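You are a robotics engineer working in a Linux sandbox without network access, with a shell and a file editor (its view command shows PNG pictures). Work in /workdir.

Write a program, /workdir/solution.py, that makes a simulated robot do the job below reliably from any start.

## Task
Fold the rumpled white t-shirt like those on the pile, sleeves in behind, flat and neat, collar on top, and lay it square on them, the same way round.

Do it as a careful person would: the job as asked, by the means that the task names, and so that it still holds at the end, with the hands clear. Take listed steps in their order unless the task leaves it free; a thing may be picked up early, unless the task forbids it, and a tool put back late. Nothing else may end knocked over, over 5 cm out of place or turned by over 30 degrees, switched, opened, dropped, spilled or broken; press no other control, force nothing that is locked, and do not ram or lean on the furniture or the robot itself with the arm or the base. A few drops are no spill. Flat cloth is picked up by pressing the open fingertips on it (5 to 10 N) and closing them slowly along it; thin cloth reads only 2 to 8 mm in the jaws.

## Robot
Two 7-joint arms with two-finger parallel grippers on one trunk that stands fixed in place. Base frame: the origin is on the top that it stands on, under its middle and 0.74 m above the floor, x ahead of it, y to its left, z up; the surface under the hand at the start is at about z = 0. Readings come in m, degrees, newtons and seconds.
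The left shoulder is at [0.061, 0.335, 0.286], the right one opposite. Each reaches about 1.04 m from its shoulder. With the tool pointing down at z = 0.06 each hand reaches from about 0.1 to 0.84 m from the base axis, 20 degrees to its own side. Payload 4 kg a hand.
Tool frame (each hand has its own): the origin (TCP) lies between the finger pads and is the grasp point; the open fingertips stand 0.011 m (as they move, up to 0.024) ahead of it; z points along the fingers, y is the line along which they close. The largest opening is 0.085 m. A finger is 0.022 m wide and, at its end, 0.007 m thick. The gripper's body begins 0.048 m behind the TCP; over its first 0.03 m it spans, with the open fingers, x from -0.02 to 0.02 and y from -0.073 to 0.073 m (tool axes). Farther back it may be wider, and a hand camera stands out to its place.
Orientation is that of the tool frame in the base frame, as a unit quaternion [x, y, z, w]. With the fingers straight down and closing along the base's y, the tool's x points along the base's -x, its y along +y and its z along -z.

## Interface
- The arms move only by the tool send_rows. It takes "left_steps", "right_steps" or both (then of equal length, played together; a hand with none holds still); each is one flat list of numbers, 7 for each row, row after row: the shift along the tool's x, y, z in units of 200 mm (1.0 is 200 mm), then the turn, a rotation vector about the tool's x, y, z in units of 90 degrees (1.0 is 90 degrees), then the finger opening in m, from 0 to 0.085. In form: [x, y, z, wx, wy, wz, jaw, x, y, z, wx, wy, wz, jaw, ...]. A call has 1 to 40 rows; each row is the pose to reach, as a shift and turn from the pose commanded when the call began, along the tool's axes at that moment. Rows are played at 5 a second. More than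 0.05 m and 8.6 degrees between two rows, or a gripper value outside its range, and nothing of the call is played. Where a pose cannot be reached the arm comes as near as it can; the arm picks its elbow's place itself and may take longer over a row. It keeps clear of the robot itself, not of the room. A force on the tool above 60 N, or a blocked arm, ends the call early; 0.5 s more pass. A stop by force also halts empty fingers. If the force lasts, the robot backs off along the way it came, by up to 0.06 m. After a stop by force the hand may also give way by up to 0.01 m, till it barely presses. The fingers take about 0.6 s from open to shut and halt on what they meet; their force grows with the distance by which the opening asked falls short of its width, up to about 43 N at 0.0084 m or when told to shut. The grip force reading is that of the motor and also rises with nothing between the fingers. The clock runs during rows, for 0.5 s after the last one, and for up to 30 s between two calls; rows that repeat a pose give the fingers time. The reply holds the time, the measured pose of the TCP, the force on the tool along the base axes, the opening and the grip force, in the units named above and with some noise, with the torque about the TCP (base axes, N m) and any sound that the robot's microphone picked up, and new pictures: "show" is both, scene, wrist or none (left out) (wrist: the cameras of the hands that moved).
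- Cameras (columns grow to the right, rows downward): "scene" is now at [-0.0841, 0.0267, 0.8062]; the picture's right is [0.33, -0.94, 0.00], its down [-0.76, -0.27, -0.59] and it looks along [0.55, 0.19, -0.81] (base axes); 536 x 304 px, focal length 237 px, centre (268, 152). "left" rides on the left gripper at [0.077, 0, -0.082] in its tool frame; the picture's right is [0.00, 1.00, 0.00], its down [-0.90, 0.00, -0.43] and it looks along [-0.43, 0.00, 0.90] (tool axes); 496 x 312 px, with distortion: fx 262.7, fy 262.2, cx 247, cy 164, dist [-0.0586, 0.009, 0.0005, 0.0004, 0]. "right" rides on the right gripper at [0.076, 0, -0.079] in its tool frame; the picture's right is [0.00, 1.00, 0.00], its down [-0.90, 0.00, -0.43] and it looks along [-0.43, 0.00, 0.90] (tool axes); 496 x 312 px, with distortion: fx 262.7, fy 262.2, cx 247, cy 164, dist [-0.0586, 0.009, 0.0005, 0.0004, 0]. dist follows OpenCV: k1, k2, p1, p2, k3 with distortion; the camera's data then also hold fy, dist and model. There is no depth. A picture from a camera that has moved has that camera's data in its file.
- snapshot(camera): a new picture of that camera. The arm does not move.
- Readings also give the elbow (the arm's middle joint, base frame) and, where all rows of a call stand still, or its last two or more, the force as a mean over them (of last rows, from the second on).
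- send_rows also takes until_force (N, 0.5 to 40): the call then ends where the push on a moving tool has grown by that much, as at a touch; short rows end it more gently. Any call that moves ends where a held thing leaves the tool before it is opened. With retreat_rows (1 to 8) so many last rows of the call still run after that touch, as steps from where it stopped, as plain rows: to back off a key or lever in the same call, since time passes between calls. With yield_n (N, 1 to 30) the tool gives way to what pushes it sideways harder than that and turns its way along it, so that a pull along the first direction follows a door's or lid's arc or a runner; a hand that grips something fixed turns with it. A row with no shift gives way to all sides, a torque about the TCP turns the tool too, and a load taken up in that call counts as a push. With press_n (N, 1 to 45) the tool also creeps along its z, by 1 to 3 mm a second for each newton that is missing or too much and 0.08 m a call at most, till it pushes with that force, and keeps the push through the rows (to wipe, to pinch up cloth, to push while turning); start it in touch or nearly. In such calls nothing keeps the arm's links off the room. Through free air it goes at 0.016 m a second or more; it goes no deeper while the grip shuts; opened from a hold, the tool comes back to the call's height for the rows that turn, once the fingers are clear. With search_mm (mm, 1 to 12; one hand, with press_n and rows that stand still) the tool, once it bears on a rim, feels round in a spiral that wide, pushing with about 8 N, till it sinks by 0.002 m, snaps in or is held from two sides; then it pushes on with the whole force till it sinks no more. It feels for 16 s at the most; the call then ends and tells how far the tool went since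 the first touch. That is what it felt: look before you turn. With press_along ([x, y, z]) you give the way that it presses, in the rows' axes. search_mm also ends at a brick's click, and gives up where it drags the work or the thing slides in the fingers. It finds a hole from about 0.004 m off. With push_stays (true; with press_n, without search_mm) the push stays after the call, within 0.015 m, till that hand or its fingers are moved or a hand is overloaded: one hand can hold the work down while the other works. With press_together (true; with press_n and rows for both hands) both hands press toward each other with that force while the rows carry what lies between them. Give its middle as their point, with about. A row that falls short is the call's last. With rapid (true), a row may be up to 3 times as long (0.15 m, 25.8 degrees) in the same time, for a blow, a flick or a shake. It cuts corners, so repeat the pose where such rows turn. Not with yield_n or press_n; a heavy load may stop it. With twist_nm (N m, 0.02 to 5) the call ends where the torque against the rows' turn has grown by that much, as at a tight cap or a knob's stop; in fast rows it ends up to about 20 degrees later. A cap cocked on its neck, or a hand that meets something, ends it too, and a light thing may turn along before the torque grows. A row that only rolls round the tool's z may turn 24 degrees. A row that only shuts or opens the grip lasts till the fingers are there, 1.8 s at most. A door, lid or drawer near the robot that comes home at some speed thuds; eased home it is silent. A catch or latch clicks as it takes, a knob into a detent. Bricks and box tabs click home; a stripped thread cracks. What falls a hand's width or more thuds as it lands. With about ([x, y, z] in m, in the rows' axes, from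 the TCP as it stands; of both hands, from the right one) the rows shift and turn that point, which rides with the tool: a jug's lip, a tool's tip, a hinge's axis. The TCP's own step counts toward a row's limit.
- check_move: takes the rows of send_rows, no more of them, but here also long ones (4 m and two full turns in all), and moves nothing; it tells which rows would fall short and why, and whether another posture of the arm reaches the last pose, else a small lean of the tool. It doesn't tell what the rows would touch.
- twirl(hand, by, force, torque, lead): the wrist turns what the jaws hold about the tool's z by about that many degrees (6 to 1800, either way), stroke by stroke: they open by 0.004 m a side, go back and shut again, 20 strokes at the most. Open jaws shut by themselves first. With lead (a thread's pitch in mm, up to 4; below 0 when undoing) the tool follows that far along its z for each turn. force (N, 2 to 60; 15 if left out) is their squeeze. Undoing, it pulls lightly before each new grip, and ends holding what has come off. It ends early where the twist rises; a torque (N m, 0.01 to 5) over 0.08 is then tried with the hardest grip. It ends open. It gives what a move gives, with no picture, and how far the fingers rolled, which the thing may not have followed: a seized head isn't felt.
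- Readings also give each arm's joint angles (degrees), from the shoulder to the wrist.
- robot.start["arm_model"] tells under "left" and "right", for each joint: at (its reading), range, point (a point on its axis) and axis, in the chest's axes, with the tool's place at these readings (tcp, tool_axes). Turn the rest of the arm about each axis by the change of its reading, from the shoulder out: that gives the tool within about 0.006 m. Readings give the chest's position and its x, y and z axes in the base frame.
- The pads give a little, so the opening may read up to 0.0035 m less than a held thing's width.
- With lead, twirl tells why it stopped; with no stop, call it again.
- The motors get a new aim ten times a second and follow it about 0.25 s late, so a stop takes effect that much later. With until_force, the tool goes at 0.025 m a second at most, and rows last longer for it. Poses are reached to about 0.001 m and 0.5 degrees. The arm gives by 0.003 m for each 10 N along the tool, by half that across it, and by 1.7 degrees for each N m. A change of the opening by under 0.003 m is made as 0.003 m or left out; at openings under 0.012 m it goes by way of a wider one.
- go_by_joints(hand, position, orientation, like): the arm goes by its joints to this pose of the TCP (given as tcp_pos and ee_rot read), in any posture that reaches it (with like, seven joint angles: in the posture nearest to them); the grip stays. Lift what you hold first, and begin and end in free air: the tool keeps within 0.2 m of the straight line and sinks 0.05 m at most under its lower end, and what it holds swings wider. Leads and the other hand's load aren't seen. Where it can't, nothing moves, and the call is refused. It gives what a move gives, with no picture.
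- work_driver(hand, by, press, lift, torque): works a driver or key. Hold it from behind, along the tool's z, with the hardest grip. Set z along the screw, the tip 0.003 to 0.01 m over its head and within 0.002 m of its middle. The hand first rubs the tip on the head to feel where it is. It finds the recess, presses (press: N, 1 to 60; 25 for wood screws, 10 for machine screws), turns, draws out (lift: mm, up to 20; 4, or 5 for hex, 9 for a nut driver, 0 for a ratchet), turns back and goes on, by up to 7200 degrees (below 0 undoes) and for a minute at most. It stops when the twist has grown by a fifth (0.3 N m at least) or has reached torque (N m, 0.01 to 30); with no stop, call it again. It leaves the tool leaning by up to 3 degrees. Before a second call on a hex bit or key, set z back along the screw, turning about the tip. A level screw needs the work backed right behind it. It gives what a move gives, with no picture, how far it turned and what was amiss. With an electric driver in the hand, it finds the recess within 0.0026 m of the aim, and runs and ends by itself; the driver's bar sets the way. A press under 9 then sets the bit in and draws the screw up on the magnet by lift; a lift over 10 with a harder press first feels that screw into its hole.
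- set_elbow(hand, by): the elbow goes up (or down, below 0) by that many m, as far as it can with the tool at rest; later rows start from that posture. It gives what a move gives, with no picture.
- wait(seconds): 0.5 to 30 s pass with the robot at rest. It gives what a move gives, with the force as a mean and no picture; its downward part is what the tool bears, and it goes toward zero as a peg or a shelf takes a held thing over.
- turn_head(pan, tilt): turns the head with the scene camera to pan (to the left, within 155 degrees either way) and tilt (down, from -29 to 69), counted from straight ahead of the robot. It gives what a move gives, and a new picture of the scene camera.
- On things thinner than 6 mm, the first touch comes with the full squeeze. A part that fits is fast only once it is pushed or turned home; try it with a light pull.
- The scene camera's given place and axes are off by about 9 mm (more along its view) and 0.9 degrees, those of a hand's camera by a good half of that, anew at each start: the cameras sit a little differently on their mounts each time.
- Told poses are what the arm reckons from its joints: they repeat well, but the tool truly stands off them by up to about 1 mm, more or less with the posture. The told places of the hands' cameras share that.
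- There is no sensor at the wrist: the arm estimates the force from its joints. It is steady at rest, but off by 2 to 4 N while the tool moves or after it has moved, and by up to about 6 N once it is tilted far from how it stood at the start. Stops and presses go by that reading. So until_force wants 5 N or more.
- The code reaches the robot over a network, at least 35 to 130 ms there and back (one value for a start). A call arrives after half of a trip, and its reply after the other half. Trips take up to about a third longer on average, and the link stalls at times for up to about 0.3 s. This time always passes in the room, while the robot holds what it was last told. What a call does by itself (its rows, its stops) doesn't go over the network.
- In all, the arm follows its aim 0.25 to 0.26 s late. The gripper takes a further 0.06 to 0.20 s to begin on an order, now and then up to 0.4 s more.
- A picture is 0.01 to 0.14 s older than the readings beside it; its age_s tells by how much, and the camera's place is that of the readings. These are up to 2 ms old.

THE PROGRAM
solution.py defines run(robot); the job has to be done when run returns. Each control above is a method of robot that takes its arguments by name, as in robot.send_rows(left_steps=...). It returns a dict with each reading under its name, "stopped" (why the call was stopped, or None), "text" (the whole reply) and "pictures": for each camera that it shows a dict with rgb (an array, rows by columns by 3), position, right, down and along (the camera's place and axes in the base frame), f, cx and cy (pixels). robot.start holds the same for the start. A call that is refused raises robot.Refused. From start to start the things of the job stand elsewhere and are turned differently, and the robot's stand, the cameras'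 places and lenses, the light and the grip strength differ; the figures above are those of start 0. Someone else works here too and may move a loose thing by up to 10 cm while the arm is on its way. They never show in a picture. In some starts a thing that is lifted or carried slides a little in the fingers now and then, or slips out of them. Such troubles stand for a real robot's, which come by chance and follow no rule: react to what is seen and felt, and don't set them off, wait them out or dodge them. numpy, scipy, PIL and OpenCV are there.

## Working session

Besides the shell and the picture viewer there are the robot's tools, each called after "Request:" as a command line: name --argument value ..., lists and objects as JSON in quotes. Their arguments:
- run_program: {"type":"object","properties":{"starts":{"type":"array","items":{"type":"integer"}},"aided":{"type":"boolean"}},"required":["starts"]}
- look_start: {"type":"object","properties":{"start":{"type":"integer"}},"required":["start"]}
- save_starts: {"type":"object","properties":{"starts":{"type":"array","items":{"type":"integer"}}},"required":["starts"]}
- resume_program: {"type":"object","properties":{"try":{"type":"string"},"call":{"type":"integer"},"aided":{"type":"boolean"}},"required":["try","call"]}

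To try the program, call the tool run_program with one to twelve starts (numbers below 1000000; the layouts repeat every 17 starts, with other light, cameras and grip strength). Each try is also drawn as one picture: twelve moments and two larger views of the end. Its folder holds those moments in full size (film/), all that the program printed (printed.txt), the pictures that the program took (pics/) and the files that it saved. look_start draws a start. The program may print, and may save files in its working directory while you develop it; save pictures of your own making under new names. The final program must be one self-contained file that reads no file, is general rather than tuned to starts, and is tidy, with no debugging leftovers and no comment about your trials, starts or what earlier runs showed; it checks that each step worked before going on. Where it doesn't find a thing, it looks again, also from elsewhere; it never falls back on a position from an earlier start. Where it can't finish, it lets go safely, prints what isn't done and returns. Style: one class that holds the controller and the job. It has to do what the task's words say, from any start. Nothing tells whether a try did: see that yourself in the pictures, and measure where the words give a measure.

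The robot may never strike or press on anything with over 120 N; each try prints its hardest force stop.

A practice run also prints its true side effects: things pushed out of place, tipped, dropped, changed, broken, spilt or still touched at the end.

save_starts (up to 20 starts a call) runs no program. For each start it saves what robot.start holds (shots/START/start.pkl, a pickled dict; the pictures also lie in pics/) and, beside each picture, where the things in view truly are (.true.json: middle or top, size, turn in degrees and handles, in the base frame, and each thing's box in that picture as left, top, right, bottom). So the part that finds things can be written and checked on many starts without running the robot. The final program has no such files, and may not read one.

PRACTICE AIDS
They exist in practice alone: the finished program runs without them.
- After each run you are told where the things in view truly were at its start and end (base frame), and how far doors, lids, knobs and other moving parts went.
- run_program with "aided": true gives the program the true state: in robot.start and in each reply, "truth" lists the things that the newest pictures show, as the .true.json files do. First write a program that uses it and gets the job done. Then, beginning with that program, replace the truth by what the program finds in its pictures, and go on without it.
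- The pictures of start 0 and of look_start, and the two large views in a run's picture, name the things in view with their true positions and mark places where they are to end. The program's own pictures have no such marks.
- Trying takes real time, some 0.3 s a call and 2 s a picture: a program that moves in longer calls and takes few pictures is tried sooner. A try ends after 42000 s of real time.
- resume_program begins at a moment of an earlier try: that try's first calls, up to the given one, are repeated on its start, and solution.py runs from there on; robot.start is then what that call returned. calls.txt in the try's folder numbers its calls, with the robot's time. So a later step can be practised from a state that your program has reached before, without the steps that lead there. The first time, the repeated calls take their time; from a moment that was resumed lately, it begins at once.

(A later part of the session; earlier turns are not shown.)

```bash
cd /workdir && ls && wc -l job.py dev.py tools/*.py
```

```text
__pycache__
dev.py
job.py
lib.py
old_job1.py
pics
runs
shots
solution.py
start0
tools
view
  1214 job.py
   144 dev.py
    12 tools/a1.py
    10 tools/a2.py
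    17 tools/col.py
    31 tools/col2.py
    17 tools/col3.py
    34 tools/col4.py
    27 tools/col5.py
    27 tools/ik.py
    22 tools/kin.py
     4 tools/ld.py
    11 tools/mklay.py
    62 tools/mock.py
    13 tools/mont.py
    12 tools/sheet.py
    15 tools/sv.py
    35 tools/t_fit.py
    18 tools/t_table.py
    29 tools/top.py
    24 tools/top2.py
  1778 total
```

```bash
cd /workdir && sed -n 1,520p job.py
```

```text
"""Spreads out a rumpled t-shirt, folds it and lays it on the pile of folded ones.

Places on the table are complex numbers x + iy in the base frame, directions are
complex numbers of length 1. A hand's pose is [x, y, z, yaw, lean x, lean y, jaw]:
the tool points down with its x at azimuth yaw, then its fingers tip along lean.
On the shirt, the real part runs from the hem to the collar, the imaginary part across.
"""
from types import SimpleNamespace

import cv2
import numpy as np
from scipy import ndimage, optimize
from scipy.sparse.csgraph import dijkstra
from scipy.spatial.transform import Rotation

HANDS = ("left", "right")
OTHER = {"left": "right", "right": "left"}
BASE = {"left": 0.06 + 0.33j, "right": 0.06 - 0.33j}
SHOULDER_Z, UPPER_ARM, FOREARM, HAND = 0.286, 0.421, 0.314, 0.31
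# Balls that stand for an arm: place between shoulder (0), elbow, wrist and TCP (3), shift along the tool's x, radius.
BALLS = np.array([[0.25, 0, 0.06], [0.5, 0, 0.052], [0.75, 0, 0.05], [1, 0, 0.06], [1.25, 0, 0.055], [1.5, 0, 0.048],
                  [1.75, 0, 0.045], [2, 0, 0.055], [2.25, 0, 0.045], [2.47, 0.02, 0.052], [2.68, 0.075, 0.033],
                  [2.8, 0, 0.048], [3, 0, 0.022]], "f4")
RADII = BALLS[:, 2]
STAND = np.array([[0.015, 0, 0.09, 0.045], [-0.05, 0, 0.14, 0.07], [-0.12, 0, 0.14, 0.06], [-0.1, 0, 0.8, 0.1]]
                 + [[-0.15, 0, z, 0.05] for z in np.arange(0.24, 0.75, 0.08)]
                 + [[b.real, b.imag, z, r] for b in BASE.values()
                    for z, r in ((0.04, 0.05), (0.12, 0.05), (0.2, 0.055), (0.286, 0.075))], "f4")
EASY_RANGE = np.radians([[-150, -15, -130, 38, -150, -103, -150], [150, 100, 130, 133, 150, 103, 150]])
RANGE_SCALE = np.radians([8, 12, 12, 4.5, 8, 4.5, 8])
FINGER = 0.024          # how far the shut fingertips stand ahead of the TCP
BITE = 0.032            # how far from the cloth's edge the inner finger lands
HOVER = 0.135
FEASIBLE = 12.0         # highest cost of a movement that is still tried

HALF_PATTERN = np.array([0.157j, 0.255 + 0.157j, 0.24 + 0.185j, 0.305 + 0.245j,
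                         0.387 + 0.128j, 0.425 + 0.058j, 0.41 + 0.025j])
PATTERN = np.concatenate([HALF_PATTERN, HALF_PATTERN[::-1].conj()])
HALF_WIDTH, LENGTH, MIDDLE = 0.157, 0.425, 0.22
HOLDS = {"shoulders": (0.389 + 0.125j, -1), "hem": (0.135j, 1)}
CELL = 0.0025


def unit(v):
    return v / np.maximum(np.abs(v), 1e-9)


def dot(a, b):
    return (a * np.conj(b)).real


def vector(at, z):
    return np.stack(np.broadcast_arrays(np.real(at), np.imag(at), z), -1)


def place(v):
    return v[..., 0] + 1j * v[..., 1]


def pose(at, z, yaw, lean=0j, jaw=0.0):
    return np.stack(np.broadcast_arrays(np.real(at), np.imag(at), z, yaw, np.real(lean), np.imag(lean), jaw), -1)


def changed(p, shift=0j, z=None, jaw=None):
    return pose(place(p) + shift, p[2] if z is None else z, p[3], place(p[4:]), p[6] if jaw is None else jaw)


def tool_axes(p):
    """The tool's x and z axes at a pose."""
    lean, flat = place(p[..., 4:]), np.exp(1j * p[..., 3])
    angle, way = np.abs(lean), unit(lean)
    along = dot(flat, way)
    return (vector(flat + along * way * (np.cos(angle) - 1), along * np.sin(angle)),
            vector(way * np.sin(angle), -np.cos(angle)))


def rotation(p):
    x, z = tool_axes(p)
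    return Rotation.from_matrix(np.stack([x, np.cross(z, x), z], -1))


def between(keys, parts):
    """Cuts each stretch between key poses into equal parts."""
    steps = keys[..., :-1, None, :] + np.arange(parts)[:, None] / parts * np.diff(keys, axis=-2)[..., None, :]
    return np.concatenate([steps.reshape(*keys.shape[:-2], -1, keys.shape[-1]), keys[..., -1:, :]], -2)


def over(value, limit, scale):
    """A cost that grows with the square of what goes beyond a limit."""
    return (np.maximum(value - limit, 0) / scale) ** 2


def box_distance(at, box):
    local = (at - box.centre) / box.way
    a, b = np.abs(local.real) - box.length / 2, np.abs(local.imag) - box.width / 2
    return np.hypot(np.maximum(a, 0), np.maximum(b, 0)) + np.minimum(np.maximum(a, b), 0)


def grid(centre, half, cell=CELL):
    steps = np.arange(-half, half, cell)
    return centre + steps[:, None] + 1j * steps


def sample(image, cells, at, order=1):
    """The values of a top view at any places."""
    index = (np.asarray(at) - cells[0, 0]) / (cells[1, 0] - cells[0, 0]).real
    values = ndimage.map_coordinates(image.astype("f4", copy=False), [index.real.ravel(), index.imag.ravel()],
                                     order=order, mode="nearest")
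    return values.reshape(index.shape)


def grown(mask, cells):
    disc = cv2.getStructuringElement(cv2.MORPH_ELLIPSE, (2 * abs(cells) + 1,) * 2)
    return (cv2.dilate if cells > 0 else cv2.erode)(mask.astype("u1"), disc) > 0


def border(mask):
    """Row and column of each cell round a blob, in their order."""
    contours = cv2.findContours(mask.astype("u1"), cv2.RETR_EXTERNAL, cv2.CHAIN_APPROX_NONE)[0]
    return tuple(max(contours, key=len)[:, 0, ::-1].T)


class Mishap(Exception):
    """A step did not work; the shirt has to be looked at again."""


class Stuck(Exception):
    """The job cannot go on."""


class ShirtFolder:
    def __init__(self, robot):
        self.robot, self.now = robot, robot.start
        self.jaw, self.trail = {hand: 0.085 for hand in HANDS}, {}
        self.edges, self.pile, self.last_seen = [], None, None
        self.random, self.doubt = np.random.default_rng(0), 0.0
        self.senses = {hand: np.sign(self.chain(hand, np.zeros(7))[1].sum(-1)) for hand in HANDS}
        self.pattern_cells = grid(MIDDLE, 0.6)
        inside = np.zeros(self.pattern_cells.shape, "u1")
        corners = (PATTERN - self.pattern_cells[0, 0]) / CELL
        cv2.fillPoly(inside, [np.round(16 * np.c_[corners.imag, corners.real]).astype("i4")], 1, shift=4)
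        self.pattern_field = (CELL * (ndimage.distance_transform_edt(1 - inside)
                                      - ndimage.distance_transform_edt(inside) + inside)).astype("f4")
        self.creases = self.list_creases()
        self.folding_places = None

    # ---------------------------------------------------------------- the arms

    def joints(self, hand):
        return np.radians(self.now[hand + "_joint angles"])

    def pose_of(self, hand, yaw_near=0.0):
        at = np.array(self.now[hand + "_tcp_pos"])
        axes = Rotation.from_quat(self.now[hand + "_ee_rot"]).as_matrix()
        lean = unit(place(axes[:, 2])) * np.arccos(np.clip(-axes[2, 2], -1, 1))
        flat = place(Rotation.from_rotvec([-lean.imag, lean.real, 0]).apply(axes[:, 0]))
        return pose(place(at), at[2], yaw_near + np.angle(flat * np.exp(-1j * yaw_near)), lean, self.jaw[hand])

    def chain(self, hand, q):
        """Points of the joints and the TCP, axes of the joints and the tool's axes at joint angles q."""
        model = self.robot.start["arm_model"][hand]
        known = np.array(model["point"] + [model["tcp"]]) + self.robot.start["chest position"]
        turn, points, axes = np.eye(3), [np.broadcast_to(known[0], (*q.shape[:-1], 3))], []
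        for axis, link, angle in zip(np.array(model["axis"]), np.diff(known, axis=0),
                                     np.moveaxis(q - np.radians(model["at"]), -1, 0)[..., None, None]):
            cross = np.cross(np.eye(3), axis)
            turn = turn @ (np.eye(3) + np.sin(angle) * cross + (1 - np.cos(angle)) * (cross @ cross))
            axes.append(turn @ axis)
            points.append(points[-1] + turn @ link)
        return np.stack(points, -2), np.stack(axes, -2), turn @ np.transpose(model["tool_axes"])

    def posture(self, hand, p):
        """The joint angles for poses, with the elbow straight up."""
        x, z = tool_axes(p)
        wrist = p[..., :3] - HAND * z
        out, height = place(wrist) - BASE[hand], wrist[..., 2] - SHOULDER_Z
        span = np.clip(np.hypot(np.abs(out), height), 0.12, UPPER_ARM + FOREARM - 1e-4)
        shoulder = np.arctan2(np.abs(out), height) - np.arccos(
            (UPPER_ARM ** 2 + span ** 2 - FOREARM ** 2) / (2 * UPPER_ARM * span))
        elbow = np.arccos((span ** 2 - UPPER_ARM ** 2 - FOREARM ** 2) / (2 * UPPER_ARM * FOREARM))

        def on_forearm(v):
            level = place(v) / unit(out)
            upright = (v[..., 2] + 1j * level.real) * np.exp(-1j * (shoulder + elbow))
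            return upright.imag + 1j * level.imag, upright.real

        (x_across, x_along), (z_across, z_along) = on_forearm(x), on_forearm(z)
        roll = np.angle(z_across ** 2) / 2
        bend = np.arctan2(dot(z_across, np.exp(1j * roll)), z_along)
        x_across, rough = x_across * np.exp(-1j * roll), np.angle(out) - p[..., 3]
        spin = x_along * np.sin(bend) - x_across.real * np.cos(bend) - 1j * x_across.imag
        spin = rough + np.angle(spin * np.exp(-1j * rough))
        return np.stack([np.angle(out), shoulder, 0 * roll, elbow, roll, bend, spin], -1) * self.senses[hand]

    def follow(self, hand, q, poses):
        """The joint angles that an arm goes through along poses: it moves its joints as little as it can."""
        x, z = tool_axes(poses)
        goals, passed = np.stack([x, np.cross(z, x), z], -1), []
        for i in range(poses.shape[-2]):
            points, axes, tool = self.chain(hand, q)
            effect = np.concatenate([np.cross(axes, points[..., 7:, :] - points[..., :7, :]), axes], -1)
            miss = np.concatenate([poses[..., i, :3] - points[..., 7, :],
                                   np.cross(tool, goals[..., i, :, :], axis=-2).sum(-1) / 2], -1)
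            step = effect @ np.linalg.solve(effect.swapaxes(-1, -2) @ effect + 1e-4 * np.eye(6), miss[..., None])
            q = q + np.clip(step[..., 0], -0.6, 0.6)
            passed.append(q)
        return np.stack(passed, -2)

    def strain(self, hand, q, p=None):
        """The cost of postures of one arm that are to reach poses p, and the balls that stand for the arm."""
        points, _, tool = self.chain(hand, q)
        shares = np.array([np.interp(BALLS[:, 0], range(4), one) for one in np.eye(4)]).T
        body = (shares @ points[..., 1::2, :] + BALLS[:, 1:2] * tool[..., None, :, 0]).astype("f4")
        gap = (self.distances(body[..., 5:, :], STAND[:, :3]) - RADII[5:, None] - STAND[:, 3]).min((-1, -2))
        cost = over(0.03, gap, 0.012) + over(0.05, points[..., 7, 0], 0.05) + over(q, EASY_RANGE[1], RANGE_SCALE).sum(-1)
        cost += over(EASY_RANGE[0], q, RANGE_SCALE * [1, 1, 1, 2.2, 1, 1, 1]).sum(-1)
        if p is not None:
            cost += over(np.linalg.norm(points[..., 7, :] - p[..., :3], axis=-1), 0.025, 0.005)
        for normal, distance, is_wall in self.edges:
            if is_wall:
                away = distance - dot(place(body), normal)
                shelf = np.hypot(np.maximum(away - 0.2, 0), np.maximum(0.77 - body[..., 2], 0)) + 0.025
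                cost += over(0.06, (np.minimum(away, shelf) - RADII).min(-1), 0.012)
        return cost, body

    @staticmethod
    def distances(a, b):
        squares = (a * a).sum(-1)[..., None] + (b * b).sum(-1)[..., None, :] - 2 * a @ b.swapaxes(-1, -2)
        return np.sqrt(np.maximum(squares, 0))

    def clash(self, one, other):
        """The cost of each posture of one arm together with each posture of the other."""
        flat = [body.reshape(*body.shape[:-3], -1, 3) for body in (one, other)]
        gaps = self.distances(*flat) - np.tile(RADII, other.shape[-3])
        gaps = gaps.reshape(*gaps.shape[:-2], one.shape[-3], len(RADII), -1) - RADII[:, None]
        gaps = gaps.min(-2)
        return over(0.04, gaps.reshape(*gaps.shape[:-1], -1, len(RADII)).min(-1), 0.013)

    # ------------------------------------------------------------------ moving

    def rows_through(self, ways, step=0.044, turn=7.5):
        """Cuts the ways through key poses into rows, as many for each hand."""
        keys = np.array([[self.pose_of(hand, way[0][3]), *way] for hand, way in ways.items()])
        rows = []
        for a, b in zip(keys.swapaxes(0, 1)[:-1], keys.swapaxes(0, 1)[1:]):
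            change = b - a
            angle = np.degrees(np.linalg.norm(change[:, 3:6], axis=1) + 0.3 * np.abs(change[:, 3]) * np.minimum(
                np.linalg.norm(change[:, 4:6], axis=1), 0.5))
            count = int(np.ceil(max(1, np.linalg.norm(change[:, :3], axis=1).max() / step, angle.max() / turn)))
            rows += [a + change * (i + 1) / count for i in range(count)]
        return dict(zip(ways, np.array(rows).swapaxes(0, 1)))

    def steps_for(self, rows):
        steps = {}
        for hand, poses in rows.items():
            start = self.pose_of(hand)
            back = rotation(start).inv()
            steps[hand + "_steps"] = np.c_[back.apply(poses[:, :3] - start[:3]) / 0.2,
                                           (back * rotation(poses)).as_rotvec() / (np.pi / 2),
                                           poses[:, 6]].round(5).ravel().tolist()
        return steps

    def move(self, ways, show=None):
        """Takes the hands through their key poses together."""
        rows = self.rows_through(ways)
        while True:
            turned = np.max([(rotation(self.pose_of(hand)).inv() * rotation(poses)).magnitude()
                             for hand, poses in rows.items()], axis=0)
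            count = min(40, int(np.argmax(np.append(turned, 9) > 2.9)))
            last = count == len(turned)
            part = {hand: poses[:count] for hand, poses in rows.items()}
            try:
                self.now = self.robot.send_rows(**self.steps_for(part), **({"show": show} if show and last else {}))
            except self.robot.Refused as refusal:
                raise Mishap(f"a move was refused: {refusal}")
            astray = max(np.linalg.norm(self.pose_of(hand)[:3] - poses[-1, :3]) for hand, poses in part.items())
            if self.now["stopped"] or astray > 0.012:
                for hand in part:
                    width = self.now[hand + "_grip_width"]
                    self.jaw[hand] = width if width > 0.02 else 0.0
                raise Mishap(f"a move ended early: {self.now['stopped'] or 'out of reach'}")
            self.jaw.update({hand: poses[-1, 6] for hand, poses in part.items()})
            if last:
                return
            rows = {hand: poses[count:] for hand, poses in rows.items()}

    def rests(self, hand, step):
        """Postures with the hand up in the air, all round an arm's base."""
        out = np.exp(1j * np.radians(np.arange(-105, 106, step)))[:, None]
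        return self.posture(hand, pose(BASE[hand] + out * np.array([0.31, 0.48]), 0.3, np.angle(out)).reshape(-1, 7))

    def route(self, goals):
        """The moves, of one arm at a time and straight in its joints, that lead clear to the goal postures."""
        stops, costs, bodies, share = {}, {}, {}, np.linspace(0, 1, 11)[:, None]
        for hand in HANDS:
            q = stops[hand] = np.array([self.joints(hand), goals.get(hand, self.joints(hand)), *self.rests(hand, 30)])
            change = q[None, :, None] - q[:, None, None]
            cost, bodies[hand] = self.strain(hand, q[:, None, None] + share * change)
            tcp = bodies[hand][..., -1, :]
            ends = tcp[:, :, [0, -1]]
            cost += over(np.linalg.norm(tcp - np.c_[1 - share, share] @ ends, axis=-1), 0.15, 0.02)
            cost += over(np.maximum(ends[..., 2].min(-1, keepdims=True) - 0.035, HOVER - 0.02), tcp[..., 2], 0.006)
            costs[hand] = cost + 0.2 + np.abs(change).max(-1) / 2
        n = len(q)
        graph, each = np.zeros((n, n, n, n)), np.arange(n)
        for hand, edges in zip(HANDS, (graph, graph.transpose(1, 0, 3, 2))):
            clash = self.clash(bodies[hand], bodies[OTHER[hand]][each, each, 0])
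            weights = (costs[hand][..., None] + clash).sum(2)
            weights[np.abs(stops[hand] - stops[hand][:, None]).max(-1) < 0.03] = 1e-3
            edges[:, each, :, each] = weights.transpose(2, 0, 1)
        after = dijkstra(graph.reshape(n * n, -1).T, indices=n + 1, return_predecessors=True)[1]
        node, moves = 0, []
        while node != n + 1:
            moves += [(hand, stops[hand][b]) for hand, a, b in zip(HANDS, divmod(node, n), divmod(after[node], n))
                      if np.abs(stops[hand][b] - stops[hand][a]).max() >= 0.03]
            node = after[node]
        return moves

    def travel(self, goals):
        """Takes empty hands through the air to postures."""
        low = {hand: [changed(self.pose_of(hand), z=HOVER)] for hand in HANDS if self.pose_of(hand)[2] < HOVER - 0.02}
        if low:
            self.move(low)
        for hand, q in self.route(goals):
            points, _, tool = self.chain(hand, q)
            try:
                self.now = self.robot.go_by_joints(hand=hand, position=points[7].tolist(), like=np.degrees(q).tolist(),
                                                   orientation=Rotation.from_matrix(tool).as_quat().tolist())
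            except self.robot.Refused as refusal:
                raise Mishap(f"the {hand} hand cannot get there: {refusal}")
            if self.now["stopped"]:
                raise Mishap(f"the {hand} hand was held up: {self.now['stopped']}")

    def parking(self, hand, other_postures, target):
        """A posture that keeps an arm out of the other's way and off a place, and its cost."""
        q = np.array([self.joints(hand), *self.rests(hand, 10)])
        cost, body = self.strain(hand, q)
        cost += self.clash(body, self.strain(OTHER[hand], other_postures)[1]).max(1) * 3
        cost += over(0.34, np.abs(place(body[:, 7:]) - target).min(1), 0.1) + over(0.2, body[:, -1, 2], 0.05)
        cost += np.abs(q - q[0])[:, :4].max(1) + over(0, body[:, -1, 0], 0.1)
        return q[cost.argmin()], cost.min()

    # ---------------------------------------------------------------- planning

    def room(self, at, with_pile=True):
        """How far a place on the table is from its edges and from what stands on it."""
        gaps = [distance - dot(at, normal) for normal, distance, _ in self.edges]
        gaps += [np.abs(at - base) - 0.05 for base in BASE.values()]
        gaps += [np.abs(at) - 0.045, np.abs(at - np.clip(np.real(at), -0.16, 0)) - 0.03]
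        if self.pile and with_pile:
            gaps.append(box_distance(at, self.pile))
        return np.min(gaps, axis=0)

    def easiest_poses(self, at, z, across, hands):
        """Which way round and how leaning the tools stand best at the key poses; also the cost of that."""
        costs, bodies, poses = [], [], []
        for i, hand in enumerate(hands):
            here, height = at[:, i, :, None, None], z[:, i, :, None, None]
            out = unit(here - BASE[hand])
            yaw = np.unwrap(np.angle(across[:, i]))[..., None, None] + np.array([[np.pi / 2], [-np.pi / 2]])
            twist = yaw - np.angle(out)
            yaw = yaw - 2 * np.pi * np.round((twist.max(1) + twist.min(1))[:, None] / (4 * np.pi))
            lean = np.where(height < 0.14, np.exp(1j * yaw) * np.radians([0, 11, -11, 22, -22]),
                            out * np.radians([0, 16, 36, -14, -28]))
            options = pose(here, height, yaw, lean).reshape(*at.shape[::2], 10, 7)
            cost, body = self.strain(hand, self.posture(hand, options), options)
            costs.append(cost + self.awkwardness(options) + 0.02 * np.repeat(yaw - np.angle(out), 5, 2)[..., 0] ** 2)
            bodies.append(body)
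            poses.append(options.reshape(*at.shape[::2], 2, 5, 7))
        count, keys = costs[0].shape[:2]
        if len(hands) == 1:
            total = costs[0].reshape(count, keys, 2, 5)
        else:
            total = costs[0][..., None] + costs[1][..., None, :] + self.clash(*bodies)
            total = total.reshape(count, keys, 2, 5, 2, 5).swapaxes(3, 4).reshape(count, keys, 4, 25)
        least = total.min(-1)
        summed = 0.7 * least.max(1) + 0.3 * least.mean(1)
        each, key, flips = np.arange(count)[:, None], np.arange(keys), summed.argmin(1)[:, None]
        leans = total[each, key, flips].argmin(-1)
        choices = [(flips, leans)] if len(hands) == 1 else [(flips // 2, leans // 5), (flips % 2, leans % 5)]
        return summed.min(1), np.stack([p[each, key, flip, lean] for p, (flip, lean) in zip(poses, choices)], 1)

    @staticmethod
    def awkwardness(p):
        """The cost of a lean, which matters most close to the table."""
        return (np.abs(place(p[..., 4:])) / np.where(p[..., 2] < 0.06, 0.35, 1.2)) ** 2

    def rehearse(self, poses, hands):
        """The cost of going through key poses from the best of three elbow places, and the postures to start from."""
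        costs, bodies, starts = [], [], []
        for hand, keys in zip(hands, poses.swapaxes(0, 1)):
            way = np.concatenate([keys[:, [0, 0]], between(keys, 6)], 1)[:, None]
            swivels = np.array([[0], [0.6], [-0.6]]) * [-0.6, 0, 1, 0, -0.3, 0, 0] * self.senses[hand]
            q = self.follow(hand, self.posture(hand, keys[:, :1]) + swivels, way)[:, :, 2:]
            cost, body = self.strain(hand, q, way[:, :, 2:])
            costs.append((cost + self.awkwardness(keys).max(1)[:, None, None] + [[0], [0.2], [0.2]]).swapaxes(1, 2))
            bodies.append(body.swapaxes(1, 2))
            starts.append(q[:, :, 0])
        total = costs[0]
        if len(hands) == 2:
            total = (costs[0][..., None] + costs[1][..., None, :] + self.clash(*bodies)).reshape(*total.shape[:2], 9)
        summed = 0.7 * total.max(1) + 0.3 * total.mean(1)
        choices = np.unravel_index(summed.argmin(1), (3,) * len(hands))
        return summed.min(1), np.stack([q[np.arange(len(q)), i] for q, i in zip(starts, choices)], 1)

    def plan(self, at, z, across):
        """Cost, hands, tool poses and first postures for ways of one or two pinches.

        at, z and across (the line along which the fingers close) are indexed by candidate, pinch and key pose.
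        """
        at, z, across = np.broadcast_arrays(at, z, across)
        count, pinches = at.shape[:2]
        plan = SimpleNamespace(cost=np.full(count, 1e3), hands=np.zeros((count, pinches), "U5"), inward=across[..., 0],
                               poses=np.zeros((*at.shape, 7)), postures=np.zeros((count, pinches, 7)))
        for hands in (HANDS[:pinches], HANDS[::-1][:pinches]):
            reach = np.abs(at - np.array([[BASE[hand]] for hand in hands])).max((1, 2))
            some = np.flatnonzero(reach < 0.95)
            if len(some):
                cost, poses = self.easiest_poses(at[some], z[some], across[some], hands)
                hopeful = cost < np.minimum(plan.cost[some], 3 * FEASIBLE)
                some, poses = some[hopeful], poses[hopeful]
            if len(some):
                cost, postures = self.rehearse(poses, hands)
                better = cost < plan.cost[some]
                for name, found in (("cost", cost), ("poses", poses), ("postures", postures)):
                    vars(plan)[name][some[better]] = found[better]
                plan.hands[some[better]] = hands
        return plan

    def choose(self, plan, extra=0.0):
        """The best of a plan's candidates; after mishaps the choice varies."""
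        total = plan.cost + extra + self.random.normal(0, self.doubt, len(plan.cost))
        best = np.argmin(total + 1e3 * (plan.cost > FEASIBLE))
        return SimpleNamespace(index=best, total=total[best], **{name: part[best] for name, part in vars(plan).items()})

    def crowding(self, origin, way, points, margin=0.03):
        """The cost of cloth with these points lying at each of the given places."""
        cells = grid(0.3, 1.2, 0.005)
        room = sample(self.room(cells), cells, origin[:, None] + way[:, None] * points, order=0)
        return over(margin, room, 0.02).max(1) + 0.1 * over(margin, room, 0.02).sum(1)

    def placements(self, points, handled, count, margin=0.03):
        """Roomy places and turns for cloth whose handled points are to be in reach."""
        spots = grid(0.3, 0.6, 0.015).ravel()
        spots = spots[(self.room(spots) > 0.06) & (spots.real > 0)]
        found = []
        for way in np.exp(1j * np.radians(np.arange(0, 360, 7.5))):
            origin = spots - way * points.mean()
            reach = np.abs((origin[:, None] + way * handled)[..., None] - np.array(list(BASE.values())))
            awkward = over(reach, 0.58, 0.06) + over(0.3, reach, 0.07)
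            found.append((origin, np.full(len(origin), way), awkward.min(-1).max(-1) + 0.3 * awkward.mean((-1, -2))))
        origin, way, awkward = (np.array(part) for part in zip(*found))
        crowding = self.crowding(origin.ravel(), way.ravel(), points, margin).reshape(origin.shape)
        picks = []
        for turn, cost in enumerate(crowding + awkward):
            for _ in range(count):
                best = cost.argmin()
                if cost[best] < (crowding + awkward).min() + 20:
                    picks.append((turn, best))
                cost = cost + 2.0 * np.exp(-(np.abs(origin[turn] - origin[turn, best]) / 0.04) ** 2)
                cost[best] = np.inf
        picks = tuple(np.array(picks).T)
        return origin[picks], way[picks], crowding[picks]

    # ------------------------------------------------------------------ seeing

    def hiders(self, camera):
        """Balls that stand for the parts of the robot that a camera may see."""
        balls = [STAND[STAND[:, 2] < 0.6] + [0, 0, 0, 0.008]]
        for hand in HANDS:
            p = self.pose_of(hand)
            x, z = tool_axes(p)
            joints = [vector(BASE[hand], SHOULDER_Z), np.array(self.now[hand + "_elbow"]), p[:3] - HAND * z]
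            links = [np.linspace(a, b, 10) for a, b in zip(joints, joints[1:])]
            if hand == camera:
                y, width = np.cross(z, x), self.now[hand + "_grip_width"]
                balls += [[[*(p[:3] + side * y * (width / 2 + out) + ahead * z), radius]] for side in (1, -1)
                          for ahead, out, radius in ((0.012, 0.004, 0.017), (-0.005, 0.007, 0.019),
                                                     (-0.022, 0.012, 0.022), (-0.04, 0.018, 0.026))]
            else:
                links += [np.linspace(joints[2], p[:3] - 0.03 * z, 8), [p[:3] + 0.06 * x - 0.1 * z]]
            balls += [np.c_[link, np.full(len(link), 0.068)] for link in links]
        return np.concatenate(balls)

    @staticmethod
    def flattened(picture, cells, z):
        """A picture as it maps onto a level plane, and where it reaches."""
        rays = vector(cells, z) - picture["position"]
        depth = np.maximum(rays @ picture["along"], 1e-3)
        x, y = rays @ picture["right"] / depth, rays @ picture["down"] / depth
        k1, k2, p1, p2, k3 = picture.get("dist", np.zeros(5))
        r2 = np.minimum(x * x + y * y, 2.5)
        gain = 1 + r2 * (k1 + r2 * (k2 + r2 * k3))
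        u = picture["cx"] + picture["f"] * (x * gain + 2 * p1 * x * y + p2 * (r2 + 2 * x * x))
        v = picture["cy"] + picture.get("fy", picture["f"]) * (y * gain + p1 * (r2 + 2 * y * y) + 2 * p2 * x * y)
        rows, columns = picture["rgb"].shape[:2]
        inside = (u > 1) & (u < columns - 2) & (v > 1) & (v < rows - 2)
        rgb = cv2.remap(np.asarray(picture["rgb"]), u.astype("f4"), v.astype("f4"), cv2.INTER_LINEAR)
        return rgb.astype("f4"), inside

    def top_view(self, camera, cells, z=0.004, with_pile=True):
        """The newest picture of a camera as seen from above, sorted into table, cloth and print."""
        picture = self.now["pictures"][camera]
        rgb, seen = self.flattened(picture, cells, z)
        eye, balls = np.asarray(picture["position"]), self.hiders(camera)
        rays = vector(cells[1::3, 1::3], z) - eye
        along = (rays / np.linalg.norm(rays, axis=-1, keepdims=True)) @ (balls[:, :3] - eye).T
        hidden = ((along > 0) & (((balls[:, :3] - eye) ** 2).sum(1) - along ** 2 < balls[:, 3] ** 2)).any(-1)
        seen &= cv2.resize(hidden.astype("f4"), cells.shape) < 0.3
        if camera != "scene" and eye[2] > 0.35:
            self.refine_edges(picture, cells, seen)
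        free = self.room(cells, with_pile) > 0.01 if self.edges else np.abs(cells) < 0.35
        if self.pile and with_pile:
            seen &= box_distance(cells + (place(eye) - cells) * self.pile.top / eye[2], self.pile) > 0.008
        logs = np.log(cv2.GaussianBlur(rgb, (0, 0), 0.7) + 4)
        tint = logs[..., 0] - logs[..., 2] + 1.5j * (logs[..., 1] - (logs[..., 0] + logs[..., 2]) / 2)
        table = seen & free if (seen & free).any() else np.ones_like(seen)
        table = table & (np.abs(tint.real - np.percentile(tint.real[table], 80)) < 0.1)
        tint = tint - np.median(tint.real[table]) - 1j * np.median(tint.imag[table])
        seen &= (logs.max(-1) > np.median(logs.max(-1)[table]) - 1.3) | ~free
```

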